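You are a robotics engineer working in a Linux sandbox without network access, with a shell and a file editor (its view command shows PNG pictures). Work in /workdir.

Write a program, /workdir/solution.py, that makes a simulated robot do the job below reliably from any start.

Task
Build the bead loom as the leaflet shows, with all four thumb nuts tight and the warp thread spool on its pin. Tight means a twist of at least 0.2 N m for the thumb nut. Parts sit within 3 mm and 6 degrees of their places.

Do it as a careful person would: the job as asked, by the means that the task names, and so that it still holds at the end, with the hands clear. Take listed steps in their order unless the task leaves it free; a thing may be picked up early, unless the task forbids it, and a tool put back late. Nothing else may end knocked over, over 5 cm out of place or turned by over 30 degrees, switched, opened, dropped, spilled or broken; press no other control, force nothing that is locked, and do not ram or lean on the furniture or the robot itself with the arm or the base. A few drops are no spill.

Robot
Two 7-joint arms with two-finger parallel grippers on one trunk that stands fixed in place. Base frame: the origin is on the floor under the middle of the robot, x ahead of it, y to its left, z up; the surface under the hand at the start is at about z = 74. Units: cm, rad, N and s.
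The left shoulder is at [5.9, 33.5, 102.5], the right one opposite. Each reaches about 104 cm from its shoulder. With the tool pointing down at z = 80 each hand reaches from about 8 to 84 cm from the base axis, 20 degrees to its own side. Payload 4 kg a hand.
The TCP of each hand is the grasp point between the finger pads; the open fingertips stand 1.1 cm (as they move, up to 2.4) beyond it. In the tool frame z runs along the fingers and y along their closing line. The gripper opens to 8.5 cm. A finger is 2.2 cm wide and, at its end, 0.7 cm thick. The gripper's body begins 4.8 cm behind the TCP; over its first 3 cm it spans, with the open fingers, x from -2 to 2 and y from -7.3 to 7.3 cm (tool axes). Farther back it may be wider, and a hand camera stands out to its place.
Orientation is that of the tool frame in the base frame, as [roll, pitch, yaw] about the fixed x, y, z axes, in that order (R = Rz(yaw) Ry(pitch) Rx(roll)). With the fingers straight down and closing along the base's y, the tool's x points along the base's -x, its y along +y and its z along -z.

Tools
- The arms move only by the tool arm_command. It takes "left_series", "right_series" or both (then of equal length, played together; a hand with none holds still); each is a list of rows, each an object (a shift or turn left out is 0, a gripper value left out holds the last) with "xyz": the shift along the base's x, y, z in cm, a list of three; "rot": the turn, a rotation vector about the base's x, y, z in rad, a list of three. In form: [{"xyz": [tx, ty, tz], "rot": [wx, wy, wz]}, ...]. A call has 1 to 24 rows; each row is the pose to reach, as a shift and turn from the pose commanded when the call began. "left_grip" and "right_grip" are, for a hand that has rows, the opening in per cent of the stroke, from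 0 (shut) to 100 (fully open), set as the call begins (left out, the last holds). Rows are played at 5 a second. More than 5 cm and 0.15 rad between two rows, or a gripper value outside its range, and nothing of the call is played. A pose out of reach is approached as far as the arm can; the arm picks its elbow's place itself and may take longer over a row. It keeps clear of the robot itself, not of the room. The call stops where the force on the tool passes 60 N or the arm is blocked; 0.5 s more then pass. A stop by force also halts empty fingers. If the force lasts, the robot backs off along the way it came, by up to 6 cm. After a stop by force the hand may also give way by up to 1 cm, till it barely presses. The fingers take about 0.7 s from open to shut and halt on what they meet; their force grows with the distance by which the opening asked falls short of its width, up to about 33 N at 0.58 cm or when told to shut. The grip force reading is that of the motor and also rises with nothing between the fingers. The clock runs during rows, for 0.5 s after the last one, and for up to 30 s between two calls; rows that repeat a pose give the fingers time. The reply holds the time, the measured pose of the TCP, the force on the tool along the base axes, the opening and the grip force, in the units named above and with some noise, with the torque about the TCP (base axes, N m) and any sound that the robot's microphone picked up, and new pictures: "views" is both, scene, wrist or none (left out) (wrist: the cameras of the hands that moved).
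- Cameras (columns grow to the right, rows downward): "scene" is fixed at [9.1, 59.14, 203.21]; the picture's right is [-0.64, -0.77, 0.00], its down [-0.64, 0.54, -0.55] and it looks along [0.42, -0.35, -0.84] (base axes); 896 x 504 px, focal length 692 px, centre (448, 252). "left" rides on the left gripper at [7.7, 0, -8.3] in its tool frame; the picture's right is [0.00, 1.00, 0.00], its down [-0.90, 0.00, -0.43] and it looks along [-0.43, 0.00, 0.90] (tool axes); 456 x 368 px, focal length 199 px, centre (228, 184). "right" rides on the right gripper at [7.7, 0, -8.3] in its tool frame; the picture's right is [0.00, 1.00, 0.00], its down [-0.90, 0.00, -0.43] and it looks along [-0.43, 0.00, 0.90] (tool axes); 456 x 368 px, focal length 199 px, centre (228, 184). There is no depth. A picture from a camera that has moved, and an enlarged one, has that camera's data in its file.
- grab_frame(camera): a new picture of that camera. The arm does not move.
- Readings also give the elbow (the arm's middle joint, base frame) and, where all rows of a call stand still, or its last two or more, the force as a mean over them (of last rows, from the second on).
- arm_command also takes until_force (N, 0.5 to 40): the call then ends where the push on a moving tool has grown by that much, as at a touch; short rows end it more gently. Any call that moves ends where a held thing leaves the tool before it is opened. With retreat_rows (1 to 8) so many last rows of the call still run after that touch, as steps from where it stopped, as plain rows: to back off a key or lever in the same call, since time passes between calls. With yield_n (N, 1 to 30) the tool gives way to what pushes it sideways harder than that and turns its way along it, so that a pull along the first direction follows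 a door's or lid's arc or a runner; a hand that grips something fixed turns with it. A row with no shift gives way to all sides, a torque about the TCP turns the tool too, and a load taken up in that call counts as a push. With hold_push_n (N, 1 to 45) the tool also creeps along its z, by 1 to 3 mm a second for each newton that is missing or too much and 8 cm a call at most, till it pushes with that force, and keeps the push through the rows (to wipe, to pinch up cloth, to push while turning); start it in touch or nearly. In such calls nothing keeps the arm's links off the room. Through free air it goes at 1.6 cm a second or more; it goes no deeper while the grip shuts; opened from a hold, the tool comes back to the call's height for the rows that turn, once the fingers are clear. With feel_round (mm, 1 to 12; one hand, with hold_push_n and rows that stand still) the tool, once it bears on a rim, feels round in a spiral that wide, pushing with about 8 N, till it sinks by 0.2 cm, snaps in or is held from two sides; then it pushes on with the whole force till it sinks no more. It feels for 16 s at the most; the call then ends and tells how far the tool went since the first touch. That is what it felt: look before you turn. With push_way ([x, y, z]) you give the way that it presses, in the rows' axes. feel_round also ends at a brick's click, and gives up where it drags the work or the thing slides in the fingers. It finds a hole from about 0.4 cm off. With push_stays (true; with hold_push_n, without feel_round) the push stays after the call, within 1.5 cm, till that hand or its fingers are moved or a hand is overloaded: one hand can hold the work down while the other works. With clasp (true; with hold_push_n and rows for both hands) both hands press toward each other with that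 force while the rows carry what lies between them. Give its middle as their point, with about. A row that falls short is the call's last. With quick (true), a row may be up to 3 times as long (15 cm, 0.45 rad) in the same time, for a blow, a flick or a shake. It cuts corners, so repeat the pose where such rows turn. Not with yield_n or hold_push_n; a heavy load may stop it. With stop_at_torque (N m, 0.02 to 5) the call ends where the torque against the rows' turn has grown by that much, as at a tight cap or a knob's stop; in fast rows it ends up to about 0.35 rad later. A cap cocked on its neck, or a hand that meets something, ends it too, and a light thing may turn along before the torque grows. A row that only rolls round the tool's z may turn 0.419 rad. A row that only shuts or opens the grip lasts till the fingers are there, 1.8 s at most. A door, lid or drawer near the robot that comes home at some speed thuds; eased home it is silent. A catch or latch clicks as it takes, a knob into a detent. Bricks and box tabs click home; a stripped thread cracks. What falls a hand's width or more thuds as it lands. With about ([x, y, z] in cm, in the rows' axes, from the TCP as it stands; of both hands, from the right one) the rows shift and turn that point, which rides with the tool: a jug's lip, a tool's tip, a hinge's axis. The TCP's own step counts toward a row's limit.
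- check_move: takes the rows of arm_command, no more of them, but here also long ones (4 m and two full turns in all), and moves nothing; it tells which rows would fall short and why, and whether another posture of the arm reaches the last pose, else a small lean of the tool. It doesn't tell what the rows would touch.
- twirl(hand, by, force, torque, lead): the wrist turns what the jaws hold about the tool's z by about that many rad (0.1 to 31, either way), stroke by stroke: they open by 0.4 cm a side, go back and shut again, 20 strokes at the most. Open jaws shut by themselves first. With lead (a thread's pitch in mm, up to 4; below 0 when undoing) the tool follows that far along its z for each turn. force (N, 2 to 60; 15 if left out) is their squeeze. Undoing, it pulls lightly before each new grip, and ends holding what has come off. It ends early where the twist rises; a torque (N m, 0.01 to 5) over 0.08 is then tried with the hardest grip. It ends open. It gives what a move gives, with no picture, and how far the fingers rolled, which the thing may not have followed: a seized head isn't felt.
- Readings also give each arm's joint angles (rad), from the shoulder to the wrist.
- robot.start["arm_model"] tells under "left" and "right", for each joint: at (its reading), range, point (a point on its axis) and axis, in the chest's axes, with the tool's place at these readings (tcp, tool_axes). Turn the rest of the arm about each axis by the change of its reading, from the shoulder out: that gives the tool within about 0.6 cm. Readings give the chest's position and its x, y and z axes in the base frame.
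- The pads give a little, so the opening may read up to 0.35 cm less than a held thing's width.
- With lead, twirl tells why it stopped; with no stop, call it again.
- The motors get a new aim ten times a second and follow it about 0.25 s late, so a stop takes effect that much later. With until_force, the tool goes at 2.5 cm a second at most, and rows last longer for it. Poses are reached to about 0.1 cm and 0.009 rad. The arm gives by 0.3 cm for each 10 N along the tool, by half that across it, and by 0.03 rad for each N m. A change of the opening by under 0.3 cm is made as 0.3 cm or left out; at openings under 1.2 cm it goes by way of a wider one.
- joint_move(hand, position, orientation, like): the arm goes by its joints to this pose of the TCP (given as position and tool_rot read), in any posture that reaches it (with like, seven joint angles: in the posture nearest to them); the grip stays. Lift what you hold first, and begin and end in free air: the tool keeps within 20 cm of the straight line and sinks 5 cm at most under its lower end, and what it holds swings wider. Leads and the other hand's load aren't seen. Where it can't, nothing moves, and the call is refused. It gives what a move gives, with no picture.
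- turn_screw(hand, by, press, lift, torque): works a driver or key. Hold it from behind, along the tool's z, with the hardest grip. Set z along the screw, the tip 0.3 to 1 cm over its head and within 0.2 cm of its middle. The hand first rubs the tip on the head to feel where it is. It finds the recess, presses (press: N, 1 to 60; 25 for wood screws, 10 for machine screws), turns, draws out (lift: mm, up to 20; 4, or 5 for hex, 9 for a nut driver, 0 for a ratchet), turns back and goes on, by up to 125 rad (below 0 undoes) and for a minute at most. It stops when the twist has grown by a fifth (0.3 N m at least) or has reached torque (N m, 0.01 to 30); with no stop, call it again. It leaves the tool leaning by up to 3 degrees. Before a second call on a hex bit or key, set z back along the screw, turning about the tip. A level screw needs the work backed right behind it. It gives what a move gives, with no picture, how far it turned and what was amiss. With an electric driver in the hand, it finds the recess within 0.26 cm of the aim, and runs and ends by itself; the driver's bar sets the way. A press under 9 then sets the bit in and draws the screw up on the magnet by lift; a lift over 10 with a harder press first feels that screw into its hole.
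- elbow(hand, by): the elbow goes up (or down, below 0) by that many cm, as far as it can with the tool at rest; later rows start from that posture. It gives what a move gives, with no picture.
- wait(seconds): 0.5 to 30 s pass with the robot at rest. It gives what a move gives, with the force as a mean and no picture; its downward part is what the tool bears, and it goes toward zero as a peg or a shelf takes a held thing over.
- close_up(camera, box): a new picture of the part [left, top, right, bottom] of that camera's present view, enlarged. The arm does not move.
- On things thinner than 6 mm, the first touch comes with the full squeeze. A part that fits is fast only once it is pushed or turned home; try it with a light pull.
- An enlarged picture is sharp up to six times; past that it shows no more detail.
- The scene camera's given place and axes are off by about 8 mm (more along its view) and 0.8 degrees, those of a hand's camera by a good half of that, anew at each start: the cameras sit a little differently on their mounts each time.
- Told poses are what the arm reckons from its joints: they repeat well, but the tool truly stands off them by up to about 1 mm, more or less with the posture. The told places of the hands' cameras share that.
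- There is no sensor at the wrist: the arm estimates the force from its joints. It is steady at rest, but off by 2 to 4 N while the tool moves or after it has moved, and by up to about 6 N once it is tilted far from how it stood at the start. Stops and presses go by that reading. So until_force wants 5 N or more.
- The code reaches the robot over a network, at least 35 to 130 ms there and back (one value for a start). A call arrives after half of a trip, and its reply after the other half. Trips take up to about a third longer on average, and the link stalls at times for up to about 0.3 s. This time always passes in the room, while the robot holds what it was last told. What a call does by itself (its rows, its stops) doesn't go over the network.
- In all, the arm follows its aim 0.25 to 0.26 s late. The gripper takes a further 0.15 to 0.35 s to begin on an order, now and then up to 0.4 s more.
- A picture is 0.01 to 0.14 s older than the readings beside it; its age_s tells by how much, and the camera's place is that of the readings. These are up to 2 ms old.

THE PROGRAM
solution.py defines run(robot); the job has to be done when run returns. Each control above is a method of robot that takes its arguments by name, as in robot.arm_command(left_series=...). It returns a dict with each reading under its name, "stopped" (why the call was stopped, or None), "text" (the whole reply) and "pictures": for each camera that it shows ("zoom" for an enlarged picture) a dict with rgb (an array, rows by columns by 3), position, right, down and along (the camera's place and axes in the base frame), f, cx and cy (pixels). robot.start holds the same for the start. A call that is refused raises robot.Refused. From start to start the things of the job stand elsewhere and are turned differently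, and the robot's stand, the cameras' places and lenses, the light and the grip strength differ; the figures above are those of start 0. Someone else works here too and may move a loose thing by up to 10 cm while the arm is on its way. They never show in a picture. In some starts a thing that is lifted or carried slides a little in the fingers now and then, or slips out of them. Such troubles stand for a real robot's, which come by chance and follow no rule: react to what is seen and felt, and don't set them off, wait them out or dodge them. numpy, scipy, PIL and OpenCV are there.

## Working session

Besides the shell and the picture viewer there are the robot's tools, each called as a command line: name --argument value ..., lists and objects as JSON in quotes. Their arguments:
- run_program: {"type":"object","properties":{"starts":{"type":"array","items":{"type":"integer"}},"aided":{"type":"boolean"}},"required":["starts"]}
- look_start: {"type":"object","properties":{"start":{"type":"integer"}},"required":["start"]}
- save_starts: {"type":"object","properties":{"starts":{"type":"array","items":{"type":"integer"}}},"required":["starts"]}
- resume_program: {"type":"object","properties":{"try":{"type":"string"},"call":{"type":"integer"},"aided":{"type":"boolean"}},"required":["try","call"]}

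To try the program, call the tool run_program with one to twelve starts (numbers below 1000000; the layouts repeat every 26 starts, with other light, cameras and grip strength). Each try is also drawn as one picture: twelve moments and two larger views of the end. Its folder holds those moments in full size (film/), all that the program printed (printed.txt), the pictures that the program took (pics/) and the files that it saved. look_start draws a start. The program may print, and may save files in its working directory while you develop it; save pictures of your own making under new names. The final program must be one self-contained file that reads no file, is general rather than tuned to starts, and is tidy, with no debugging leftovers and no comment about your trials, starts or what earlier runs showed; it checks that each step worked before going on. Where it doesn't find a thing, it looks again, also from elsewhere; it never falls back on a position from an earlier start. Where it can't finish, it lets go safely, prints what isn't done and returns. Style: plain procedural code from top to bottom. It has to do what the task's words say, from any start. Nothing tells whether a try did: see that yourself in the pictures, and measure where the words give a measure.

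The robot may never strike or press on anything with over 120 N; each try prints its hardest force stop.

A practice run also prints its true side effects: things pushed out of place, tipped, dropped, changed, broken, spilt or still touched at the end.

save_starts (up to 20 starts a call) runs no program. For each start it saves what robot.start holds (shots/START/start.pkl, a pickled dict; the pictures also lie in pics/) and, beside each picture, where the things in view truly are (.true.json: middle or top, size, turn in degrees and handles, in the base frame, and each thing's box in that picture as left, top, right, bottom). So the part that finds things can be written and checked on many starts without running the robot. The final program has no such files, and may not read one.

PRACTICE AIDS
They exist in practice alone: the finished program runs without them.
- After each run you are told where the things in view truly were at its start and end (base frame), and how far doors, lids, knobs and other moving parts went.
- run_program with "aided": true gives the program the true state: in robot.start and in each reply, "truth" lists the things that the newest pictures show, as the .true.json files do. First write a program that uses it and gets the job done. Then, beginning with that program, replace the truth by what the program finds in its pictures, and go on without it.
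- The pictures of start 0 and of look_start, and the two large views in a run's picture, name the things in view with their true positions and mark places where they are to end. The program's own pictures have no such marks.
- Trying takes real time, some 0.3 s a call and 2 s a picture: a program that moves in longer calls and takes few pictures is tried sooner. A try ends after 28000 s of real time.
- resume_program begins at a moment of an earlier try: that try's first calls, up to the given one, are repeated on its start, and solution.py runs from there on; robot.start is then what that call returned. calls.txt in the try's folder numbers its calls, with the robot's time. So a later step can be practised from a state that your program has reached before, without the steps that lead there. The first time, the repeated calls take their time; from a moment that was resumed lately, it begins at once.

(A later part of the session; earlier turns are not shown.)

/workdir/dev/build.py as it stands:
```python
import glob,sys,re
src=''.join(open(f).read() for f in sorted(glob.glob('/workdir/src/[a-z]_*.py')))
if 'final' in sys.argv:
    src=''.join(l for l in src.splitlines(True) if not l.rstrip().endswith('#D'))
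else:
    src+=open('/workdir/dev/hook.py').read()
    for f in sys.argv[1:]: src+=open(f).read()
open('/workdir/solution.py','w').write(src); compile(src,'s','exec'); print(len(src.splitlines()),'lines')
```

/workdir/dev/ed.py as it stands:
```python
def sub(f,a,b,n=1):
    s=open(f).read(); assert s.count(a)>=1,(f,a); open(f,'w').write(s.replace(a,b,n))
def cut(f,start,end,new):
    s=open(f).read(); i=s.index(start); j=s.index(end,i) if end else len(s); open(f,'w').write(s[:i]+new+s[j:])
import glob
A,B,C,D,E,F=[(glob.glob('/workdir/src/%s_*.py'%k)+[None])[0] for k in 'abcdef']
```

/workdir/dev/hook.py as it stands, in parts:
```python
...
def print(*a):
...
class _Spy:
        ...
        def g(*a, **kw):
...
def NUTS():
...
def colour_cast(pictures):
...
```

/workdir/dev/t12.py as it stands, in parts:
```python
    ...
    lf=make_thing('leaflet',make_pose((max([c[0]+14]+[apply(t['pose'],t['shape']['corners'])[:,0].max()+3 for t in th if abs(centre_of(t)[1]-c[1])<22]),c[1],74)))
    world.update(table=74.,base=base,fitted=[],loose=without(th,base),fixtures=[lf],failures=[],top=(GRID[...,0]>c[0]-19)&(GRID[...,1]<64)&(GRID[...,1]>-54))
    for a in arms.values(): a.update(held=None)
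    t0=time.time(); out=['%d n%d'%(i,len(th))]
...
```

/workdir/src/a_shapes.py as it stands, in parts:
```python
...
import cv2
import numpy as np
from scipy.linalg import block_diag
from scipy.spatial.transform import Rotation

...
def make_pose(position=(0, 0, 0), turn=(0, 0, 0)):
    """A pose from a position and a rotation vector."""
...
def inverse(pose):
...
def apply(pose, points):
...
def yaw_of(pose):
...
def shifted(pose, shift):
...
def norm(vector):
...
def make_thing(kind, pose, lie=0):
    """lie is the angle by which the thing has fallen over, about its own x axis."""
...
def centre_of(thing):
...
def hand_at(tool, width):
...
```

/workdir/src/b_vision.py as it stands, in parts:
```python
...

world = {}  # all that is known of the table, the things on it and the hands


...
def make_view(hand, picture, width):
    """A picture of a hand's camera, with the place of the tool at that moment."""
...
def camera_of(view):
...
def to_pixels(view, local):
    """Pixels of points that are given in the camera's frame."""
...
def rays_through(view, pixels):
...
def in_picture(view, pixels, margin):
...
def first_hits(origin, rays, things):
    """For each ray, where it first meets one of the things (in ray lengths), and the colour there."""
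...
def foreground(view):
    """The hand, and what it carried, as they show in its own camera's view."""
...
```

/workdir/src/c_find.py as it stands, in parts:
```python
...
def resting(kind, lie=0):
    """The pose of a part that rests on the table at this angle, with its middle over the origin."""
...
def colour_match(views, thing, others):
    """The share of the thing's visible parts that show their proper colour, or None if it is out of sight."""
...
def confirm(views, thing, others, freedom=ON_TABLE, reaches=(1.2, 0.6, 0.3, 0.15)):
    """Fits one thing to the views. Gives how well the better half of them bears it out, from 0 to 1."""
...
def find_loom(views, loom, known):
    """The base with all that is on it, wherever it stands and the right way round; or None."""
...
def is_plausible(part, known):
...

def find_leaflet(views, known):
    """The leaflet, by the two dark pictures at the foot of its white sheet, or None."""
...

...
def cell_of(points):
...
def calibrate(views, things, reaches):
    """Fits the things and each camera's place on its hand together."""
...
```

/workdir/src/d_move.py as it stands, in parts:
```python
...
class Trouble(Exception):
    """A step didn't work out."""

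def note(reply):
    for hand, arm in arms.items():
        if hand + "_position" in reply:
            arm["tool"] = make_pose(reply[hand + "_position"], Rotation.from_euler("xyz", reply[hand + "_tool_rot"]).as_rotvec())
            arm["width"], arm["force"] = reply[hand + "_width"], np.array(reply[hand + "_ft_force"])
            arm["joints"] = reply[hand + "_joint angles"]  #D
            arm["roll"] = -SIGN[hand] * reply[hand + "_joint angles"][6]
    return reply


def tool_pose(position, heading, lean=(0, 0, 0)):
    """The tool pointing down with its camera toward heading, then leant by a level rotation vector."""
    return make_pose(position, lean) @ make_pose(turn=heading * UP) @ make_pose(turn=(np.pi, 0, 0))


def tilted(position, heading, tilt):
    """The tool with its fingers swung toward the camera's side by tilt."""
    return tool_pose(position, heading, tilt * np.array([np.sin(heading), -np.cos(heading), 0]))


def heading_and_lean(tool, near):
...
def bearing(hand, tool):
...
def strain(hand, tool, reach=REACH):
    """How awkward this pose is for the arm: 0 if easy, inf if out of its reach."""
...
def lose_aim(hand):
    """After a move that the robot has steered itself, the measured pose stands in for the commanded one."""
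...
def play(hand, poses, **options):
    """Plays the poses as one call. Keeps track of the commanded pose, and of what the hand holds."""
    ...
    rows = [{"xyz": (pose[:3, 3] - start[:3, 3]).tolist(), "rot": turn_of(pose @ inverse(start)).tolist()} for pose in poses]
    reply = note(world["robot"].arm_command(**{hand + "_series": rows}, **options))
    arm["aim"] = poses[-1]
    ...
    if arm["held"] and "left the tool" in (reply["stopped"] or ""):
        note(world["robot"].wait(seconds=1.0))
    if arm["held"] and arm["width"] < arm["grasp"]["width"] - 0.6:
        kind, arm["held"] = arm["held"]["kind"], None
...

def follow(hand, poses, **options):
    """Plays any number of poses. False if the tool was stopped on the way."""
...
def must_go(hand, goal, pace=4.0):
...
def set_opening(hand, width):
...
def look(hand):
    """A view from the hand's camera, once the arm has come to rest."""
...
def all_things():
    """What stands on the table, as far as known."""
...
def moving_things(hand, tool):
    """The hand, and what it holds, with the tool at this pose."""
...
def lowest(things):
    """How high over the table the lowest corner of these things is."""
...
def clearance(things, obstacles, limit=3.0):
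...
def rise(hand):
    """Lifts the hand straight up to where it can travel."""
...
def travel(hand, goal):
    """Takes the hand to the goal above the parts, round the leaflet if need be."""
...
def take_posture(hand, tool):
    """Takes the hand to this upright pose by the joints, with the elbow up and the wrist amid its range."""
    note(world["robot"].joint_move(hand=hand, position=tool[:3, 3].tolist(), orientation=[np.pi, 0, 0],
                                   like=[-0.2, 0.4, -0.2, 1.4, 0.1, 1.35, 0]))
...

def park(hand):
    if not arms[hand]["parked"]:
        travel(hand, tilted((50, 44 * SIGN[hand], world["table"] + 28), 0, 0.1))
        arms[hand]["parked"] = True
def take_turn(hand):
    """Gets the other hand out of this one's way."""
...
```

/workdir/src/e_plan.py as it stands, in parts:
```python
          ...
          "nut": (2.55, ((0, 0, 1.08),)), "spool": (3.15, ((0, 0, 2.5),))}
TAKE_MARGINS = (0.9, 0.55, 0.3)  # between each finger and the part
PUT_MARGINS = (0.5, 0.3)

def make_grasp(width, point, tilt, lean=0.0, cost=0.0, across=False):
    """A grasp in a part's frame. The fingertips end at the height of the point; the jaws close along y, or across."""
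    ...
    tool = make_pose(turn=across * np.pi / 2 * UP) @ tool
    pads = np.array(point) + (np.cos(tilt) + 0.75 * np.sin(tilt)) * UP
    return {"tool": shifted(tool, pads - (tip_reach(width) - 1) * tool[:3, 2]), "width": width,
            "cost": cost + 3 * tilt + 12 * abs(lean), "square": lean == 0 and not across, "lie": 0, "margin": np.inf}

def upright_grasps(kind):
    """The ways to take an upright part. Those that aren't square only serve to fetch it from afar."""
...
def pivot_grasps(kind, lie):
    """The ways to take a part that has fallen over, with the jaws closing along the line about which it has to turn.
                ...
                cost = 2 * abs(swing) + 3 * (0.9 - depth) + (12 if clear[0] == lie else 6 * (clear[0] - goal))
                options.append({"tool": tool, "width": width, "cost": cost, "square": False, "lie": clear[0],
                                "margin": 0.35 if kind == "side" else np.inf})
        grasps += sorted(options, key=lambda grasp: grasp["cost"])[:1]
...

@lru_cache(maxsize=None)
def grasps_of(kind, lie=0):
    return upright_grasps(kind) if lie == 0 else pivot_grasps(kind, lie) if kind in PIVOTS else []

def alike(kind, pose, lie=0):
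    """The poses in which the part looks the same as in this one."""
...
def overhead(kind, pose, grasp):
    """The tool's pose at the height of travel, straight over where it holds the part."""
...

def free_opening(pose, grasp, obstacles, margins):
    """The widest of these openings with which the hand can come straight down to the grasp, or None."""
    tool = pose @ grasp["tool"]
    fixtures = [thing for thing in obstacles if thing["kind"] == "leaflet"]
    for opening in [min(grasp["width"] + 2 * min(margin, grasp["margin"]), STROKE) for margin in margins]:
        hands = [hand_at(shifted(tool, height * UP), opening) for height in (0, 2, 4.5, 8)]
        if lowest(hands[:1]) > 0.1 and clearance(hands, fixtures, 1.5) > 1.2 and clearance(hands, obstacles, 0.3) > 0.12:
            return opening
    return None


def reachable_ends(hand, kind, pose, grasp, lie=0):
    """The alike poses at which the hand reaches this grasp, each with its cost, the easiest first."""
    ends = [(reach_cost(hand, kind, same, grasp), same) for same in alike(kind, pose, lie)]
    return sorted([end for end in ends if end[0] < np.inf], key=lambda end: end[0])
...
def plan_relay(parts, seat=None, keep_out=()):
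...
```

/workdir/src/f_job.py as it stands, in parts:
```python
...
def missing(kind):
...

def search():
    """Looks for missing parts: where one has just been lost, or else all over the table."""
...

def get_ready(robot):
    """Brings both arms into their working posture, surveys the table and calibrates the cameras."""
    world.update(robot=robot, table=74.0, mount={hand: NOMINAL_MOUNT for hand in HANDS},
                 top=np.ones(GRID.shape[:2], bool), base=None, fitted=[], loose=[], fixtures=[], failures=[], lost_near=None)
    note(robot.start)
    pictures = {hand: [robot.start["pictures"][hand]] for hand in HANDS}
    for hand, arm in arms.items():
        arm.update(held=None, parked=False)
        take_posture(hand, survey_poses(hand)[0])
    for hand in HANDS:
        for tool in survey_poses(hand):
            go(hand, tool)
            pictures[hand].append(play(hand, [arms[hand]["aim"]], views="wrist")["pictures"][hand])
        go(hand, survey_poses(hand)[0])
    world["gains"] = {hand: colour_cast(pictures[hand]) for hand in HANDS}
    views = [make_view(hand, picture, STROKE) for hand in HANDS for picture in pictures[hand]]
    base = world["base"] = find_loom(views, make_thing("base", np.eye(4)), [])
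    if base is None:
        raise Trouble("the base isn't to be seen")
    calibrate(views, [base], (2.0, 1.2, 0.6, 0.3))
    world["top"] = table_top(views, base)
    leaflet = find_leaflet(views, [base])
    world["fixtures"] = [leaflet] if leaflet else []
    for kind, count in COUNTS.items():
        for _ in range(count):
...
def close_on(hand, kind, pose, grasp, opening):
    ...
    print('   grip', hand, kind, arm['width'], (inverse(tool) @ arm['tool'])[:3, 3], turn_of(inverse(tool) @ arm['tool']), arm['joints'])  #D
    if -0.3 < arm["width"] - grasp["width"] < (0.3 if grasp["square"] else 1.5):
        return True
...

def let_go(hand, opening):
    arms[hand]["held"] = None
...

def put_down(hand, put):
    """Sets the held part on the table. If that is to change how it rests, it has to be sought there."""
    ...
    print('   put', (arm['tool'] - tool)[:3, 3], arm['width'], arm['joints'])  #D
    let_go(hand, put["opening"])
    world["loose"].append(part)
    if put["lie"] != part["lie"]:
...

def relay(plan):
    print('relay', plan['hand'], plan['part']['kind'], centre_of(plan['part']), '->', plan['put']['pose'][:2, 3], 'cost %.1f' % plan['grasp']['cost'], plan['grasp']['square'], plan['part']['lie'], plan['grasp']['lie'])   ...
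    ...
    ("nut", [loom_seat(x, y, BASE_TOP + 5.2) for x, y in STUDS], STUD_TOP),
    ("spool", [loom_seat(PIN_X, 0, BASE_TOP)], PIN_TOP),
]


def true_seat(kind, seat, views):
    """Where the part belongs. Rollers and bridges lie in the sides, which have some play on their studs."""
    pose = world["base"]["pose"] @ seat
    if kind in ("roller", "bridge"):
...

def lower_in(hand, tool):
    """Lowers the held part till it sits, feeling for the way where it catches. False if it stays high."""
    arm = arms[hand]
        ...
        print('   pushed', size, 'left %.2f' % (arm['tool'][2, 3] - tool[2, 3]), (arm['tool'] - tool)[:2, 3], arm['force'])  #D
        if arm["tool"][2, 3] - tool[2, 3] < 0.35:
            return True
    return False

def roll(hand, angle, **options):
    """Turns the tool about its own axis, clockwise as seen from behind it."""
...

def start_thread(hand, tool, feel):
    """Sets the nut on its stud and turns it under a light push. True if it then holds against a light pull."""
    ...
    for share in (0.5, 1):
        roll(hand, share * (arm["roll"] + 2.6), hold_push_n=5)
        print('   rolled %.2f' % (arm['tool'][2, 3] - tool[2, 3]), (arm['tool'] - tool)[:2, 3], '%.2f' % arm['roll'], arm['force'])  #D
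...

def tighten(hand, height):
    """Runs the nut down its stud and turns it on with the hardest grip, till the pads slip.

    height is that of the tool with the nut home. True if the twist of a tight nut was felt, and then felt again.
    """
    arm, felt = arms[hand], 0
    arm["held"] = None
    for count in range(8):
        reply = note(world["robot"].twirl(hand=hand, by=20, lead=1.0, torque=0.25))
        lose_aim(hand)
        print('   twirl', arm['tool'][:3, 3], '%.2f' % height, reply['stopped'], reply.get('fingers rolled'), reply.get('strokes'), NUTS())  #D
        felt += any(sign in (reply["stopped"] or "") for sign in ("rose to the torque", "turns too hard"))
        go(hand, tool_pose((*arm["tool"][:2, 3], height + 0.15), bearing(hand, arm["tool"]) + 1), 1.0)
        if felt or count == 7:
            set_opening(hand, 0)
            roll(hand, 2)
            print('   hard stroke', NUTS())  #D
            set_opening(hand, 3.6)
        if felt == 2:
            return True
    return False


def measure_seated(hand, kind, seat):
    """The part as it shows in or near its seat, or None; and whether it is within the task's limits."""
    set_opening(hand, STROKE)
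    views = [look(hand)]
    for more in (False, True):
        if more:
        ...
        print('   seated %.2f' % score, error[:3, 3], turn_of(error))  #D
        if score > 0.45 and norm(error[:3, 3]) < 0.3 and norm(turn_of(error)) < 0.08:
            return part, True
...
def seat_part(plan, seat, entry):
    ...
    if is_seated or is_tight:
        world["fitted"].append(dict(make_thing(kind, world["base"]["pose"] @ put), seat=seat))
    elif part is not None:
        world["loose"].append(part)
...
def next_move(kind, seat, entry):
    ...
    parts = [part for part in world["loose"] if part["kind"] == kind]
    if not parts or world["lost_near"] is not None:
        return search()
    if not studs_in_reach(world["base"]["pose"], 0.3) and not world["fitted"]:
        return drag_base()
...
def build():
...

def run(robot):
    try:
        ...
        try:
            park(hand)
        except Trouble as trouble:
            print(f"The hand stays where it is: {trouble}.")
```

```bash
cd /workdir && cp -r src src_015 && cat > /tmp/e.py <<'EOF'
exec(open('/workdir/dev/ed.py').read())
sub(A,"import numpy as np\nfrom scipy.linalg","import numpy as np\nfrom scipy import ndimage\nfrom scipy.linalg")
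# ---- finder
sub(C,'def find_leaflet(','''def stray_blobs(views, kind, known):
    """The largest clusters of points that show the part's colours from all sides, with no known thing to account for it."""
    colours = [solid["colour"] for solid in SHAPES[kind]["solids"] if solid["colour"] != GREY]
    heights = world["table"] + np.arange(0.5, 13, 0.5)
    points = np.stack(np.broadcast_arrays(GRID[::2, ::2, :1], GRID[::2, ::2, 1:], heights), -1)
    seen, shown, new = np.zeros((3, *points.shape[:3]))
    for view in views:
        camera, classes = camera_of(view), view["classes"][::2, ::2]
        rays = rays_through(view, 2 * np.argwhere(classes >= 0)[:, ::-1] + 0.5)
        depth, expected = first_hits(camera[:3, 3], rays, known + foreground(view))
        ground = camera[:3, 3] + rays * (camera[2, 3] - world["table"]) / np.maximum(-rays[:, 2:], 1e-3)
        is_own = np.isin(classes.ravel(), colours)
        is_new = is_own & np.where(expected < 0, world["top"][cell_of(ground)], (expected != GREY) & (expected != classes.ravel()))
        local = apply(inverse(camera), points)
        pixels = to_pixels(view, local)
        ray = np.ravel_multi_index((pixels[..., 1].astype(int) // 2, pixels[..., 0].astype(int) // 2), classes.shape, "clip")
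        in_sight = in_picture(view, pixels, 1) & (local[..., 2] > 2) & (local[..., 2] < depth[ray])
        seen += in_sight
        shown += in_sight & is_own[ray]
        new += in_sight & is_new[ray]
    solid = (seen >= 3) & (shown >= 0.8 * seen) & (new >= 0.4 * seen) & world["top"][::2, ::2, None]
    labels = ndimage.label(ndimage.binary_dilation(solid, iterations=3))[0] * solid
    sizes = np.bincount(labels[solid], minlength=1)
    return [points[labels == label] for label in np.argsort(-sizes)[:3] if sizes[label] >= 10]


def find_stray(views, kind, known):
    """A part of this kind that has come to lie on or against other things, at any angle; or None."""
    shape, guesses = SHAPES[kind], []
    for points in stray_blobs(views, kind, known):
        middle = points.mean(0)
        if kind in ROUND:
            places = [(middle, (lie, 0, yaw)) for lie in np.linspace(0, np.pi, 5)
                      for yaw in np.arange(0, 6.28, np.pi / 4 if 0 < lie < np.pi else 7)]
        else:
            axis = np.linalg.svd(points - middle, full_matrices=False)[2][0]
            along, half = (points - middle) @ axis, shape["corners"][:, 0].max()
            places = [(middle + shift * axis, (lie, -np.arcsin(axis[2]), np.arctan2(axis[1], axis[0])))
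                      for shift in {round(along.min() + half), round(along.max() - half)}
                      for lie in np.arange(0, 6.28, 7 if kind == "roller" else np.pi / 4)]
        guesses += [make_thing(kind, make_pose(centre, Rotation.from_euler("xyz", angles).as_rotvec()) @ make_pose(-shape["centre"]))
                    for centre, angles in places]
    for guess in guesses:
        confirm(views, guess, known, ANY_WAY, (1.2, 1.2, 0.6, 0.3, 0.15))
    print('   strays', kind, [(centre_of(g).round(1), round(float(g['score']), 2), round(float(min(gap(g, t) for t in known)), 2)) for g in sorted(guesses, key=lambda g: -g['score'])[:3]])  #D
    part = max([guess for guess in guesses if is_plausible(guess, known)], key=lambda guess: guess["score"], default=None)
    if part is not None:
        if kind in ROUND:  # turn it about its own axis till its x is level
            part["pose"] = part["pose"] @ make_pose(turn=np.arctan2(-part["pose"][2, 0], part["pose"][2, 1]) * UP)
        part["lie"] = np.arctan2(part["pose"][2, 1], part["pose"][2, 2])
    return part


def is_stray(part):
    return part["lie"] not in LIES[part["kind"]]


def find_leaflet(''')
sub(B,"\nworld = {}","ANY_WAY = (1.5, 1.5, 1.5, 0.4, 0.3, 0.3)\n\nworld = {}")
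# ---- moves
cut(D,"def note(reply):","def tool_pose(",'''def note(reply):
    for hand, arm in arms.items():
        if hand + "_position" in reply:
            turn = Rotation.from_euler("xyz", reply[hand + "_tool_rot"]).as_rotvec()
            arm.update(tool=make_pose(reply[hand + "_position"], turn), width=reply[hand + "_width"],
                       force=np.array(reply[hand + "_ft_force"]), squeeze=reply[hand + "_gripper_force"],
                       roll=-SIGN[hand] * reply[hand + "_joint angles"][6])
            arm["joints"] = reply[hand + "_joint angles"]  #D
    return reply


def call(control, **arguments):
    """Uses one of the robot's controls and notes the readings."""
    try:
        return note(getattr(world["robot"], control)(**arguments))
    except world["robot"].Refused as refusal:
        raise Trouble(f"{control} was refused ({refusal})") from refusal


''')
sub(D,'note(world["robot"].arm_command(**{hand + "_series": rows}, **options))','call("arm_command", **{hand + "_series": rows}, **options)')
sub(D,'note(world["robot"].wait(seconds=1.0))','call("wait", seconds=1.0)')
sub(D,'arm["width"] < arm["grasp"]["width"] - 0.6','arm["width"] < arm["grasp"]["least"] - 0.3')
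cut(D,'    note(world["robot"].joint_move(','def park(','''    try:
        call("joint_move", hand=hand, position=tool[:3, 3].tolist(), orientation=[np.pi, 0, 0],
             like=[-0.2, 0.4, -0.2, 1.4, 0.1, 1.35, 0])
        arms[hand].update(aim=tool, doubt=0.5)
    except Trouble:
        must_go(hand, tool)


''')
sub(D,'tilted((50, 44 * SIGN[hand], world["table"] + 28), 0, 0.1)','tilted((50, 44 * SIGN[hand], world["table"] + 28), 1.6 * SIGN[hand], -0.2)')
# ---- grasps
sub(E,'''"width": width,
            "cost": cost + 3 * tilt + 12 * abs(lean),''','''"width": width, "least": width - 0.3,
            "cost": cost + 3 * abs(tilt) + 12 * abs(lean),''')
sub(E,"0.75 * np.sin(tilt)) * UP","0.75 * abs(np.sin(tilt))) * UP")
sub(E,'''options.append({"tool": tool, "width": width, "cost": cost, "square": False, "lie": clear[0],
                                "margin"''','''options.append({"tool": tool, "width": width, "least": width - 0.3, "cost": cost, "square": False,
                                "lie": clear[0], "margin"''')
cut(E,"@lru_cache(maxsize=None)\ndef grasps_of","def alike(",'''def tipping_grasps():
    """The ways to take a rail that stands on its flank, and to set it down past its balance."""
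    frames = [make_pose(turn=(-np.pi / 2, 0, 0)) @ make_pose((0, -0.6, -0.8), heading * UP) for heading in (0, np.pi)]
    return [dict(grasp, tool=frame @ grasp["tool"], square=False, lie=0.85, margin=0.3)
            for frame in frames for grasp in (make_grasp(1.2, (0, 0, 1.1), tilt) for tilt in (0, 0.3, 0.6))]


def plucking_grasps(kind, lie):
    """The ways to take a part across its length at any angle, and to set it down at the same one."""
    grasps = []
    for heading in np.arange(0, 6.28, np.pi / 6 if kind in ROUND else np.pi):
        frame = make_pose(turn=(-lie, 0, 0)) @ make_pose(turn=heading * UP)
        corners = apply(inverse(frame), SHAPES[kind]["corners"])
        low, high = corners.min(0), corners.max(0)
        size, middle = high - low, (low + high) / 2
        shifts = (0, 3, -3, 7, -7) if size[0] > 20 else (0, 2, -2) if size[0] > 10 else (0,)
        for x, depth, tilt, lean in product(shifts, (0.8, 0.55), (0, 0.3, -0.3, 0.6), (0, 0.25, -0.25, 0.5, -0.5)):
            point = (middle[0] + x, middle[1], high[2] - depth * size[2] + 1.25 * abs(lean))
            grasp = make_grasp(size[1] + 0.5 * abs(lean), point, tilt, lean, 12 + 0.5 * abs(x) - depth)
            grasps.append(dict(grasp, tool=frame @ grasp["tool"], least=0.9, square=False, lie=lie))
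    return grasps


@lru_cache(maxsize=None)
def grasps_of(kind, lie=0):
    if lie == 0:
        return upright_grasps(kind)
    if lie not in LIES[kind]:
        return plucking_grasps(kind, lie)
    return pivot_grasps(kind, lie) if kind in PIVOTS else tipping_grasps() + plucking_grasps(kind, lie)


''')
# ---- job
cut(F,"def search():","def get_ready(",'''def find_strays(views, point):
    """Adds the missing parts that lie on or against other things, after a look at this point from all round."""
    hand = nearer_hand(point)
    set_opening(hand, STROKE)
    views = views + views_of(hand, point, (-2.4, -1.4, 0, 1.4, 2.4), 20, 12)
    for kind in COUNTS:
        for _ in range(missing(kind)):
            part = find_stray(views, kind, all_things())
            if part is not None:
                print('   stray', kind, centre_of(part), '%.2f' % part['score'], '%.2f' % part['lie'], '%.2f' % yaw_of(part['pose']))  #D
                world["loose"].append(part)


def search():
    """Looks for missing parts: where one has just been lost, or else all over the table."""
    views, point = [], world["lost_near"]
    if point is not None:
        set_opening(nearer_hand(point), STROKE)
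        views = views_of(nearer_hand(point), point, height=24)
    else:
        for hand in HANDS:
            take_turn(hand)
            set_opening(hand, STROKE)
            for tool in survey_poses(hand):
                travel(hand, shifted(tool, np.r_[np.random.uniform(-3, 3, 2), 0]))
                views.append(look(hand))
    locate_loom(views, anywhere=True)
    review(views, world["loose"])
    world["lost_near"] = None
    find_missing(views)
    if any(missing(kind) for kind in COUNTS):
        find_strays(views, centre_of(world["base"]) if point is None else point)


''')
cut(F,"    note(robot.start)","    calibrate(views, [base], (2.0",'''    note(robot.start)
    pictures = {hand: [robot.start["pictures"][hand]] for hand in HANDS}
    for arm in arms.values():
        arm.update(aim=arm["tool"], doubt=1.0, held=None, parked=False)
    for hand in HANDS:
        take_posture(hand, survey_poses(hand)[0])
    for shift in ((0, 0, 0), (-3, 3, 5)):
        for hand in HANDS:
            for tool in survey_poses(hand):
                go(hand, shifted(tool, shift))
                pictures[hand].append(play(hand, [arms[hand]["aim"]], views="wrist")["pictures"][hand])
            go(hand, survey_poses(hand)[0])
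        world["gains"] = {hand: colour_cast(pictures[hand]) for hand in HANDS}
        views = [make_view(hand, picture, STROKE) for hand in HANDS for picture in pictures[hand]]
        base = world["base"] = find_loom(views, make_thing("base", np.eye(4)), [])
        if base is not None:
            break
    else:
        raise Trouble("the base isn't to be seen")
''')
sub(F,'''    if -0.3 < arm["width"] - grasp["width"] < (0.3 if grasp["square"] else 1.5):''','''    if grasp["least"] < arm["width"] < grasp["width"] + (0.3 if grasp["square"] else 1.5):''')
cut(F,'''    let_go(hand, put["opening"])
    world["loose"].append(part)''',"def relay(",'''    settles = put["lie"] != part["lie"] or is_stray(part)
    let_go(hand, put["opening"], 2.0 * settles)
    world["loose"].append(part)
    if settles:
        forget(part)
        travel(hand, survey_poses(hand)[0])
        take_posture(hand, survey_poses(hand)[0])


''')
cut(F,"def let_go(","def put_down(",'''def let_go(hand, opening, back=0.0):
    """Opens the fingers, draws them back along their length by so much, and lifts the hand."""
    arms[hand]["held"] = None
    set_opening(hand, max(opening, arms[hand]["width"] + 0.5))
    if back:
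        go(hand, arms[hand]["aim"] @ make_pose((0, 0, -back)), 0.5)
    rise(hand)


''')
sub(F,"def lower_in(hand, tool):\n    \"\"\"Lowers the held part till it sits, feeling for the way where it catches. False if it stays high.\"\"\"","def lower_in(hand, tool, slack):\n    \"\"\"Lowers the held part till it sits, feeling for the way where it catches. False if it stays over slack too high.\"\"\"")
sub(F,'tool[2, 3] < 0.35:\n            return True','tool[2, 3] < slack:\n            return True')
sub(F,"lower_in(hand, tool):","lower_in(hand, tool, max(0.35, depth / 5)):")
cut(F,"def roll(","def start_thread(",'''def roll(hand, angle, pace, **options):
    """Turns the tool about its own axis, clockwise as seen from behind it."""
    steps = np.linspace(0, angle, int(abs(angle) / pace) + 2)[1:]
    follow(hand, [arms[hand]["aim"] @ make_pose(turn=step * UP) for step in steps], **options)


''')
sub(F,'(arm["roll"] + 2.6), hold_push_n=5)','(arm["roll"] + 2.6), 0.15, hold_push_n=5)')
cut(F,"def tighten(","def measure_seated(",'''def tighten(hand, height):
    """Runs the nut down its stud till the twist rises, then turns it on with the hardest grip while the pads slip.

    height is that of the tool with the nut home. True if the twist was felt both before and after the hard strokes.
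    """
    arm, was_home = arms[hand], False
    arm["held"] = None
    for _ in range(8):
        stopped = call("twirl", hand=hand, by=20, lead=1.0, torque=0.13)["stopped"] or ""
        is_home = "rose to the torque" in stopped or "turns too hard" in stopped
        print('   twirl', arm['tool'][:3, 3], '%.2f' % height, stopped, NUTS())  #D
        lose_aim(hand)
        start = tool_pose((*arm["tool"][:2, 3], height + 0.15), bearing(hand, arm["tool"]) + 1.5)
        go(hand, start, 1.0)
        if is_home and was_home:
            return True
        twist, was_home = 0, is_home
        while is_home and twist < TIGHT_AIM:
            set_opening(hand, 0)
            twist = max(twist, TWIST_PER_SQUEEZE * arm["squeeze"]) + TWIST_PER_STROKE
            roll(hand, 3, 0.032)
            print('   hard stroke', arm['squeeze'], '%.2f' % twist, NUTS())  #D
            set_opening(hand, 3.6)
            go(hand, start)
    return False


''')
sub(F,'''def true_seat(''','''def true_seat(''')
sub(F,'''    ("spool", [loom_seat(PIN_X, 0, BASE_TOP)], PIN_TOP),
]
''','''    ("spool", [loom_seat(PIN_X, 0, BASE_TOP)], PIN_TOP),
]

TIGHT_AIM = 0.3  # N m, well over the 0.2 that is asked for
TWIST_PER_SQUEEZE = 0.0075  # N m for each N of the grip, when the pads begin to slip on a nut
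TWIST_PER_STROKE = 0.02  # N m that a slow stroke with slipping pads adds
''')
sub(F,"if score > 0.45 and norm(error[:3, 3]) < 0.3 and","if score > 0.45 and norm(error[:2, 3]) < 0.3 and abs(error[2, 3]) < 0.45 and")
sub(F,'''dict(make_thing(kind, world["base"]["pose"] @ put), seat=seat))''','''dict(make_thing(kind, world["base"]["pose"] @ put), seat=seat))
        world["doubts"] += ["a nut may not be tight"] * (kind == "nut" and not is_tight)''')
sub(F,"failures=[], lost_near=None)","failures=[],\n                 doubts=[], lost_near=None)")
sub(F,'''    if not parts or world["lost_near"] is not None:
        return search()
''','''    strays = [part for part in world["loose"] if is_stray(part)]
    if world["lost_near"] is not None or not parts + strays:
        return search()
    plan = plan_relay(strays)
    if plan is not None:
        return relay(plan)
    if not parts:
        return search()
''')
cut(F,"def run(robot):",None,'''def inspect_loom():
    """Takes a last look at the whole loom, and notes the parts that don't show in their seats."""
    hand = nearer_hand(centre_of(world["base"]))
    set_opening(hand, STROKE)
    views = views_of(hand, centre_of(world["base"]), height=24)
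    locate_loom(views, anywhere=True)
    matches = [(part["kind"], colour_match(views, part, all_things())) for part in world["fitted"]]
    print('   inspected', [(kind, match and round(float(match), 2)) for kind, match in matches])  #D
    world["doubts"] += [f"a {kind} doesn't show in its seat" for kind, match in matches if match is not None and match < 0.3]


def run(robot):
    try:
        get_ready(robot)
        build()
        inspect_loom()
    except Trouble as trouble:
        world["doubts"].append(str(trouble))
        clear_hands()
    for hand in HANDS:
        try:
            set_opening(hand, arms[hand]["width"] if arms[hand]["held"] else STROKE)
            park(hand)
        except Trouble as trouble:
            print(f"The hand stays where it is: {trouble}.")
    undone = world["doubts"] + [f"a {kind} isn't fitted" for kind, seats, _ in STEPS for seat in seats if not is_filled(seat)]
    print(f"The loom isn't finished: {'; '.join(undone)}." if undone else "The loom is built.")
''')
sub(F,'''            set_opening(hand, arms[hand]["width"] if arms[hand]["held"] else STROKE)
            park(hand)
''','''            park(hand)
            if not arms[hand]["held"]:
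                set_opening(hand, STROKE)
''')
EOF
python3 /tmp/e.py && python3 dev/build.py && cat > /tmp/g.py <<'EOF'
# share of places inside the frame at which a nut can be plucked
import sys; sys.argv=['x']
exec(open('/workdir/dev/t12.py').read())
base=make_thing('base',make_pose((62,8,74),-1.57*UP))
world.update(table=74.,base=base,fitted=[make_thing(k,base['pose']@s) for k,ss,_ in STEPS[:4] for s in ss]+[make_thing('nut',base['pose']@s) for s in STEPS[4][1][2:]],loose=[],fixtures=[],failures=[],top=(GRID[...,0]>42)&(abs(GRID[...,1])<60))
for a in arms.values(): a.update(held=None)
for lie in (0.01,1.56):
  print('lie',lie)
  for y in (0,1.2,2.3):
    row=[]
    for x in (0,2,3.5,5,6,7,14.5,16):
        t0=time.time()
        p=make_thing('nut',base['pose']@make_pose((-x,y,1.8-74),0.7*UP)@resting('nut',lie),lie)
        world['loose']=[p]
        pl=plan_relay([p])
        row.append('%4.1f(%2.0fs)'%(pl['grasp']['cost']-12,time.time()-t0) if pl else '----(%2.0fs)'%(time.time()-t0))
    print(y,' '.join(row),flush=True)
p=make_thing('rail',make_pose((62,38,0),0.3*UP)@resting('rail',np.pi/2),np.pi/2); world['loose']=[p]; pl=plan_relay([p]); print(pl['hand'],pl['grasp']['lie'],pl['take']['opening'],pl['put'], pl['take']['pose']@pl['grasp']['tool'],pl['put']['pose']@pl['grasp']['tool'])
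EOF
timeout 550 python3 /tmp/g.py
```

```text
1849 lines
lie 0.01
0 -0.8( 1s) -0.8( 1s)  2.2(10s)  6.4(38s) ----(35s) ----(50s) ----(28s)  1.0( 3s)
1.2  0.1( 1s)  0.1( 1s)  0.3( 2s)  6.4(39s) ----(40s) ----(34s) ----(22s)  0.1( 1s)
2.3 ----(28s) ----(27s) ----(35s) ----(40s) ----(34s) ----(27s) ----(18s)  2.2( 3s)
```

```bash
cd /workdir && cat > /tmp/e.py <<'EOF'
exec(open('/workdir/dev/ed.py').read())
cut(E,"def free_opening(","def reachable_ends(",'''def free_opening(pose, grasp, obstacles, margins):
    """The widest opening, by these margins, with which the hand can come straight down to the grasp; or None."""
    tool, widest = pose @ grasp["tool"], None
    obstacles = sorted(obstacles, key=lambda thing: norm(centre_of(thing) - tool[:3, 3]))
    for opening in [min(grasp["width"] + 2 * min(margin, grasp["margin"]), STROKE) for margin in margins]:
        hands = [hand_at(shifted(tool, height * UP), opening) for height in (0, 2, 4.5, 8)]
        if lowest(hands[:1]) < 0.1 or any(gap(hand, thing, room) < room for hand in hands for thing in obstacles
                                          for room in [1.2 if thing["kind"] == "leaflet" else 0.12]):
            break
        widest = opening
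    return widest


''')
sub(E,"TAKE_MARGINS = (0.9, 0.55, 0.3)","TAKE_MARGINS = (0.3, 0.55, 0.9)")
sub(E,"PUT_MARGINS = (0.5, 0.3)","PUT_MARGINS = (0.3, 0.5)")
sub(E,"if size[0] > 10 else (0,)","if size[0] > 10 else (0, 0.5, -0.5)")
sub(E,"12 + 0.5 * abs(x) - depth)","12 + 4 * abs(x) / size[0] ** 0.5 - depth)")
EOF
python3 /tmp/e.py && python3 dev/build.py && sed -i 's/for lie in (0.01,1.56):/for lie in (1.56,):/; s/(0,2,3.5,5,6,7,14.5,16)/(0,3.5,5,6,15)/' /tmp/g.py && timeout 550 python3 /tmp/g.py
```

```text
1851 lines
lie 1.56
0 -0.8( 1s)  1.6( 1s)  2.4( 2s) ----( 4s)  2.5( 1s)
1.2  0.1( 1s)  0.3( 1s)  3.3( 2s) ----( 4s)  1.6( 1s)
2.3  2.5( 2s)  1.4( 1s)  8.3( 4s) ----( 3s) ----( 3s)
left 0.85 1.7999999999999998 {'pose': array([[ 0.955, -0.195,  0.222, 60.867],
       [ 0.296,  0.631, -0.718, 39.431],
       [ 0.   ,  0.751,  0.66 , 74.601],
       [ 0.   ,  0.   ,  0.   ,  1.   ]]), 'opening': 1.7999999999999998, 'lie': 0.85} [[ 0.955  0.296  0.    62.   ]
 [ 0.296 -0.955 -0.    38.   ]
 [ 0.     0.    -1.    77.49 ]
 [ 0.     0.     0.     1.   ]] [[ 0.955  0.222  0.195 60.475]
 [ 0.296 -0.718 -0.631 40.696]
 [ 0.     0.66  -0.751 77.018]
 [ 0.     0.     0.     1.   ]]
```

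```bash
cd /workdir && cat > dev/drops.py <<'EOF'

_insert = insert; _drops = {'side': 2, 'roller': 2, 'bridge': 2, 'rail': 2, 'nut': 3, 'spool': 1}; _rng = np.random.default_rng(int(_tm.time() * 1000) % 100000); _just = {}
TIGHT_AIM = 0
STEPS[4] = ('nut', STEPS[4][1][1:2], STEPS[4][2])
_NAME = {'side': 'loom side', 'rail': 'loom top rail', 'roller': 'warp roller', 'bridge': 'spring bridge', 'spool': 'warp thread spool', 'nut': 'thumb nut'}
def insert(hand, seat, entry):
    arm = arms[hand]; kind = arm['held']['kind']; key = (kind, len(world['fitted']))
    if _drops[kind] > 0 and (key not in _just or kind == 'nut'):
        _just[key] = 1; _drops[kind] -= 1
        top = overhead(kind, world['base']['pose'] @ seat, arm['grasp'])
        for _ in range(50):
            d = np.r_[_rng.uniform(-4, 4, 2), _rng.uniform(0, 3)] + 0.3 * (centre_of(world['base']) - (world['base']['pose'] @ seat)[:3, 3]) * (1, 1, 0)
            tool = make_pose(top[:3, 3] + d, _rng.uniform(-0.5, 0.5) * UP) @ shifted(top, -top[:3, 3])
            if strain(hand, tool) < np.inf and clearance(moving_things(hand, tool), world['fixtures']) > 2.5: break
        travel(hand, tool)
        arm['held'] = None; set_opening(hand, arm['width'] + 1.5); call('wait', seconds=1.5); look(hand)
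        world['lost_near'] = arm['tool'][:3, 3]; world['plan'] = None
        print('DROP', kind, [(t['centre'], t['yaw'], t.get('tilt')) for t in _S['last'].get('truth') or [] if t['name'] == _NAME[kind] and norm(np.array(t['centre'][:2]) - arm['tool'][:2, 3]) < 22])
        raise Trouble('dropped on purpose')
    return _insert(hand, seat, entry)
EOF
python3 dev/build.py dev/drops.py
```

```text
1871 lines
```

run_program --starts '[27,37,40,43,33,35]' --aided true

```text
start 27: the program ran to its end; ended at 3071 s after 1413 calls; force stops 0; side effects: none; picture: runs/020_start27/film.png
truly, at the start (base frame, cm): loom base middle [62.8, 9.9, 77.9], turned -93.0 degrees; loom side middle [60.9, 44.8, 76.0], turned -2.0 degrees; loom top rail middle [68.3, 33.7, 74.6], turned 2.0 degrees; warp roller middle [76.0, -16.6, 75.3], turned 126.0 degrees; spring bridge middle [74.7, -37.5, 75.7], turned -67.0 degrees; loom side middle [65.0, 57.9, 76.0], turned 171.0 degrees; loom top rail middle [65.6, 38.5, 74.6], turned 1.0 degrees; warp roller middle [77.3, -1.7, 75.3], turned 156.0 degrees; spring bridge middle [60.7, -18.4, 75.7], turned -59.0 degrees; warp thread spool middle [49.4, -16.7, 76.6], turned -20.0 degrees; thumb nut middle [48.5, 24.8, 74.8], turned -58.0 degrees; thumb nut middle [76.4, 16.4, 74.8], turned -85.0 degrees; thumb nut middle [81.8, 12.0, 74.8], turned 160.0 degrees; thumb nut middle [49.3, 13.1, 74.8], turned -26.0 degrees
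truly, at the end (base frame, cm): loom base middle [62.8, 9.9, 77.9], turned -93.0 degrees; loom side middle [67.5, 12.4, 77.8], turned -92.0 degrees; loom top rail middle [58.5, 12.9, 80.4], turned -93.0 degrees; warp roller middle [63.7, 25.1, 79.3], turned -92.0 degrees; spring bridge middle [63.5, 21.8, 80.3], turned 88.0 degrees; loom side middle [58.4, 12.8, 77.8], turned 86.0 degrees; loom top rail middle [67.5, 12.4, 80.4], turned -93.0 degrees; warp roller middle [62.2, 0.2, 79.3], turned 87.0 degrees; spring bridge middle [62.5, 3.4, 80.3], turned 87.0 degrees; warp thread spool middle [49.4, -16.7, 76.6], turned -20.0 degrees; thumb nut middle [63.2, 20.2, 76.6], turned 54.0 degrees; thumb nut middle [75.9, 24.6, 74.8], turned -6.0 degrees; thumb nut middle [81.8, 12.0, 74.8], turned 160.0 degrees; thumb nut middle [73.7, 12.3, 74.8], turned -44.0 degrees
The loom isn't finished: a nut couldn't be fitted; a nut isn't fitted; a spool isn't fitted.

start 37: the program ran to its end; ended at 664 s after 267 calls; force stops 0; side effects: none; picture: runs/020_start37/film.png
truly, at the start (base frame, cm): loom base middle [59.1, -2.8, 77.9], turned -88.0 degrees; loom side middle [55.8, 31.7, 76.0], turned 0.0 degrees; loom top rail middle [57.4, 18.4, 74.6], turned -1.0 degrees; warp roller middle [54.1, -28.6, 75.3], turned 97.0 degrees; spring bridge middle [52.4, -38.1, 75.7], turned -59.0 degrees; loom side middle [58.4, 44.3, 76.0], turned 147.0 degrees; loom top rail middle [63.8, 26.7, 74.6], turned -179.0 degrees; warp roller middle [69.6, -30.0, 75.3], turned 53.0 degrees; spring bridge middle [70.5, -43.9, 75.7], turned -136.0 degrees; warp thread spool middle [53.7, -45.6, 76.6], turned -26.0 degrees; thumb nut middle [45.3, 12.0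, 74.8], turned 24.0 degrees; thumb nut middle [73.3, -21.1, 74.8], turned -163.0 degrees; thumb nut middle [74.3, -11.6, 74.8], turned -42.0 degrees; thumb nut middle [47.5, -14.2, 74.8], turned 147.0 degrees
truly, at the end (base frame, cm): loom base middle [59.1, -2.8, 77.9], turned -88.0 degrees; loom side middle [87.1, -35.0, 74.8], turned 140.0 degrees; loom top rail middle [57.4, 18.4, 74.6], turned -1.0 degrees; warp roller middle [54.1, -28.6, 75.3], turned 97.0 degrees; spring bridge middle [52.4, -38.1, 75.7], turned -59.0 degrees; loom side middle [63.6, 0.2, 77.8], turned 92.0 degrees; loom top rail middle [63.8, 26.7, 74.6], turned -179.0 degrees; warp roller middle [69.6, -30.0, 75.3], turned 53.0 degrees; spring bridge middle [70.5, -43.9, 75.7], turned -136.0 degrees; warp thread spool middle [53.7, -45.6, 76.6], turned -26.0 degrees; thumb nut middle [45.3, 12.0, 74.8], turned 24.0 degrees; thumb nut middle [73.3, -21.1, 74.8], turned -163.0 degrees; thumb nut middle [74.3, -11.6, 74.8], turned -42.0 degrees; thumb nut middle [47.5, -14.2, 74.8], turned 147.0 degrees
The loom isn't finished: a side couldn't be fitted; a side isn't fitted; a roller isn't fitted; a roller isn't fitted; a bridge isn't fitted; a bridge isn't fitted; a rail isn't fitted; a rail isn't fitted; a nut isn't fitted; a spool isn't fitted.

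start 40: the program ran to its end; ended at 2606 s after 1192 calls; force stops 0; side effects: none; picture: runs/020_start40/film.png
truly, at the start (base frame, cm): loom base middle [63.8, 11.8, 77.9], turned -86.0 degrees; loom side middle [58.1, 47.2, 76.0], turned 180.0 degrees; loom top rail middle [60.2, 33.5, 74.6], turned 0.0 degrees; warp roller middle [78.2, 18.9, 75.3], turned -155.0 degrees; spring bridge middle [48.0, -11.0, 75.7], turned -11.0 degrees; loom side middle [63.3, 59.2, 76.0], turned 154.0 degrees; loom top rail middle [73.6, 41.5, 74.6], turned -5.0 degrees; warp roller middle [71.6, -29.7, 75.3], turned -13.0 degrees; spring bridge middle [48.0, 3.4, 75.7], turned 49.0 degrees; warp thread spool middle [58.6, -21.4, 76.6], turned 111.0 degrees; thumb nut middle [45.7, 17.3, 74.8], turned -83.0 degrees; thumb nut middle [48.2, 21.9, 74.8], turned 97.0 degrees; thumb nut middle [49.1, 27.9, 74.8], turned 166.0 degrees; thumb nut middle [59.9, -12.1, 74.8], turned -154.0 degrees
truly, at the end (base frame, cm): loom base middle [63.8, 11.9, 77.9], turned -86.0 degrees; loom side middle [68.2, 15.0, 77.8], turned 94.0 degrees; loom top rail middle [60.2, 33.5, 74.6], turned 0.0 degrees; warp roller middle [64.3, 2.2, 79.3], turned -86.0 degrees; spring bridge middle [64.3, 5.5, 80.3], turned 94.0 degrees; loom side middle [59.2, 14.4, 77.8], turned 93.0 degrees; loom top rail middle [73.6, 41.5, 74.6], turned -5.0 degrees; warp roller middle [62.9, 27.1, 79.3], turned -87.0 degrees; spring bridge middle [63.3, 7.1, 76.5], turned -25.0 degrees; warp thread spool middle [58.6, -21.4, 76.6], turned 111.0 degrees; thumb nut middle [45.7, 17.3, 74.8], turned -83.0 degrees; thumb nut middle [48.2, 21.9, 74.8], turned 97.0 degrees; thumb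 nut middle [49.1, 27.9, 74.8], turned 166.0 degrees; thumb nut middle [59.9, -12.1, 74.8], turned -154.0 degrees
The loom isn't finished: a bridge couldn't be fitted; a bridge isn't fitted; a rail isn't fitted; a rail isn't fitted; a nut isn't fitted; a spool isn't fitted.

start 43: the program ran to its end; ended at 2030 s after 926 calls; force stops 0; side effects: none; picture: runs/020_start43/film.png
truly, at the start (base frame, cm): loom base middle [67.6, 11.7, 77.9], turned -80.0 degrees; loom side middle [68.8, 45.2, 76.0], turned -172.0 degrees; loom top rail middle [65.2, 33.5, 74.6], turned 0.0 degrees; warp roller middle [80.3, -13.4, 75.3], turned -83.0 degrees; spring bridge middle [50.9, -25.6, 75.7], turned -61.0 degrees; loom side middle [62.8, 59.9, 76.0], turned 36.0 degrees; loom top rail middle [68.9, 37.6, 74.6], turned -2.0 degrees; warp roller middle [63.9, -19.5, 75.3], turned -147.0 degrees; spring bridge middle [79.6, -25.2, 75.7], turned 87.0 degrees; warp thread spool middle [64.4, -33.5, 76.6], turned 111.0 degrees; thumb nut middle [48.0, 12.0, 74.8], turned 83.0 degrees; thumb nut middle [54.8, 10.5, 74.8], turned 174.0 degrees; thumb nut middle [50.3, -4.2, 74.8], turned -147.0 degrees; thumb nut middle [49.9, -10.9, 74.8], turned -160.0 degrees
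truly, at the end (base frame, cm): loom base middle [67.6, 11.8, 77.9], turned -80.0 degrees; loom side middle [71.7, 15.3, 77.8], turned -80.0 degrees; loom top rail middle [65.2, 33.5, 74.6], turned 0.0 degrees; warp roller middle [69.3, 2.2, 79.3], turned -80.0 degrees; spring bridge middle [68.8, 5.5, 80.3], turned -80.0 degrees; loom side middle [62.7, 13.8, 77.8], turned -80.0 degrees; loom top rail middle [68.9, 37.6, 74.6], turned -2.0 degrees; warp roller middle [65.2, 26.9, 79.3], turned -80.0 degrees; spring bridge middle [66.3, 14.6, 76.5], turned -171.0 degrees; warp thread spool middle [64.4, -33.5, 76.6], turned 111.0 degrees; thumb nut middle [48.0, 12.0, 74.8], turned 83.0 degrees; thumb nut middle [54.7, 10.5, 74.8], turned 174.0 degrees; thumb nut middle [50.3, -4.2, 74.8], turned -147.0 degrees; thumb nut middle [49.9, -10.9, 74.8], turned -160.0 degrees
The loom isn't finished: a bridge couldn't be fitted; a bridge isn't fitted; a rail isn't fitted; a rail isn't fitted; a nut isn't fitted; a spool isn't fitted.

start 33: the program ran to its end; ended at 1698 s after 803 calls; force stops 0; side effects: none; picture: runs/020_start33/film.png
truly, at the start (base frame, cm): loom base middle [66.2, 2.3, 77.9], turned 96.0 degrees; loom side middle [62.8, 34.7, 76.0], turned -1.0 degrees; loom top rail middle [65.2, 23.5, 74.6], turned 0.0 degrees; warp roller middle [75.0, -26.9, 75.3], turned -81.0 degrees; spring bridge middle [53.0, -29.3, 75.7], turned -119.0 degrees; loom side middle [61.7, 48.9, 76.0], turned -33.0 degrees; loom top rail middle [63.6, 29.3, 74.6], turned -1.0 degrees; warp roller middle [83.5, -32.7, 75.3], turned 90.0 degrees; spring bridge middle [49.9, -11.3, 75.7], turned -124.0 degrees; warp thread spool middle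 [63.1, -43.7, 76.6], turned 121.0 degrees; thumb nut middle [80.5, 3.3, 74.8], turned 176.0 degrees; thumb nut middle [52.3, -0.2, 74.8], turned 64.0 degrees; thumb nut middle [54.6, 13.6, 74.8], turned -166.0 degrees; thumb nut middle [49.6, 18.7, 74.8], turned 141.0 degrees
truly, at the end (base frame, cm): loom base middle [64.0, 1.9, 77.9], turned 98.0 degrees; loom side middle [59.9, -1.5, 77.8], turned -81.0 degrees; loom top rail middle [65.2, 23.5, 74.6], turned 0.0 degrees; warp roller middle [66.4, -13.2, 79.3], turned -81.0 degrees; spring bridge middle [53.1, -29.0, 75.7], turned -119.0 degrees; loom side middle [68.8, -0.1, 77.8], turned -81.0 degrees; loom top rail middle [63.6, 29.3, 74.6], turned -1.0 degrees; warp roller middle [62.4, 11.5, 79.3], turned 99.0 degrees; spring bridge middle [65.9, -3.2, 81.5], turned -73.0 degrees; warp thread spool middle [63.1, -43.7, 76.6], turned 121.0 degrees; thumb nut middle [52.3, -0.2, 74.8], turned 64.0 degrees; thumb nut middle [49.3, 11.2, 74.8], turned -178.0 degrees; thumb nut middle [49.6, 18.7, 74.8], turned 141.0 degrees
The loom isn't finished: a bridge couldn't be fitted; a bridge isn't fitted; a bridge isn't fitted; a rail isn't fitted; a rail isn't fitted; a nut isn't fitted; a spool isn't fitted.

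start 35: the program ran to its end; ended at 1060 s after 525 calls; force stops 0; side effects: none; picture: runs/020_start35/film.png
truly, at the start (base frame, cm): loom base middle [53.8, 3.1, 77.9], turned -90.0 degrees; loom side middle [50.7, 45.1, 76.0], turned 2.0 degrees; loom top rail middle [52.8, 27.2, 74.6], turned -6.0 degrees; warp roller middle [70.8, -35.6, 75.3], turned 80.0 degrees; spring bridge middle [44.2, -39.1, 75.7], turned -84.0 degrees; loom side middle [47.1, 56.7, 76.0], turned -166.0 degrees; loom top rail middle [55.6, 38.2, 74.6], turned -5.0 degrees; warp roller middle [65.1, -19.3, 75.3], turned 167.0 degrees; spring bridge middle [45.2, -21.4, 75.7], turned 131.0 degrees; warp thread spool middle [42.2, -7.7, 76.6], turned 102.0 degrees; thumb nut middle [43.5, 16.1, 74.8], turned 170.0 degrees; thumb nut middle [36.0, 3.4, 74.8], turned -55.0 degrees; thumb nut middle [65.3, 15.7, 74.8], turned -26.0 degrees; thumb nut middle [42.3, -2.2, 74.8], turned 104.0 degrees; loom leaflet middle [83.0, 13.6, 87.3], turned -86.0 degrees
truly, at the end (base frame, cm): loom base middle [53.8, 3.1, 77.9], turned -90.0 degrees; loom side middle [49.4, 6.0, 77.8], turned -90.0 degrees; loom top rail middle [52.8, 27.2, 74.6], turned -6.0 degrees; warp roller middle [65.1, 3.0, 75.3], turned 179.0 degrees; spring bridge middle [44.2, -39.1, 75.7], turned -84.0 degrees; loom side middle [58.4, 6.0, 77.8], turned 90.0 degrees; loom top rail middle [55.6, 38.2, 74.6], turned -5.0 degrees; warp roller middle [51.6, -5.9, 81.0], turned 103.0 degrees; spring bridge middle [45.2, -21.4, 75.7], turned 131.0 degrees; warp thread spool middle [42.2, -7.7, 76.6], turned 102.0 degrees; thumb nut middle [43.5, 16.1, 74.8], turned 170.0 degrees; thumb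 nut middle [36.0, 3.4, 74.8], turned -55.0 degrees; thumb nut middle [65.3, 15.7, 74.8], turned -26.0 degrees; thumb nut middle [42.3, -2.2, 74.8], turned 104.0 degrees
The loom isn't finished: a roller couldn't be fitted; a roller isn't fitted; a roller isn't fitted; a bridge isn't fitted; a bridge isn't fitted; a rail isn't fitted; a rail isn't fitted; a nut isn't fitted; a spool isn't fitted.
```

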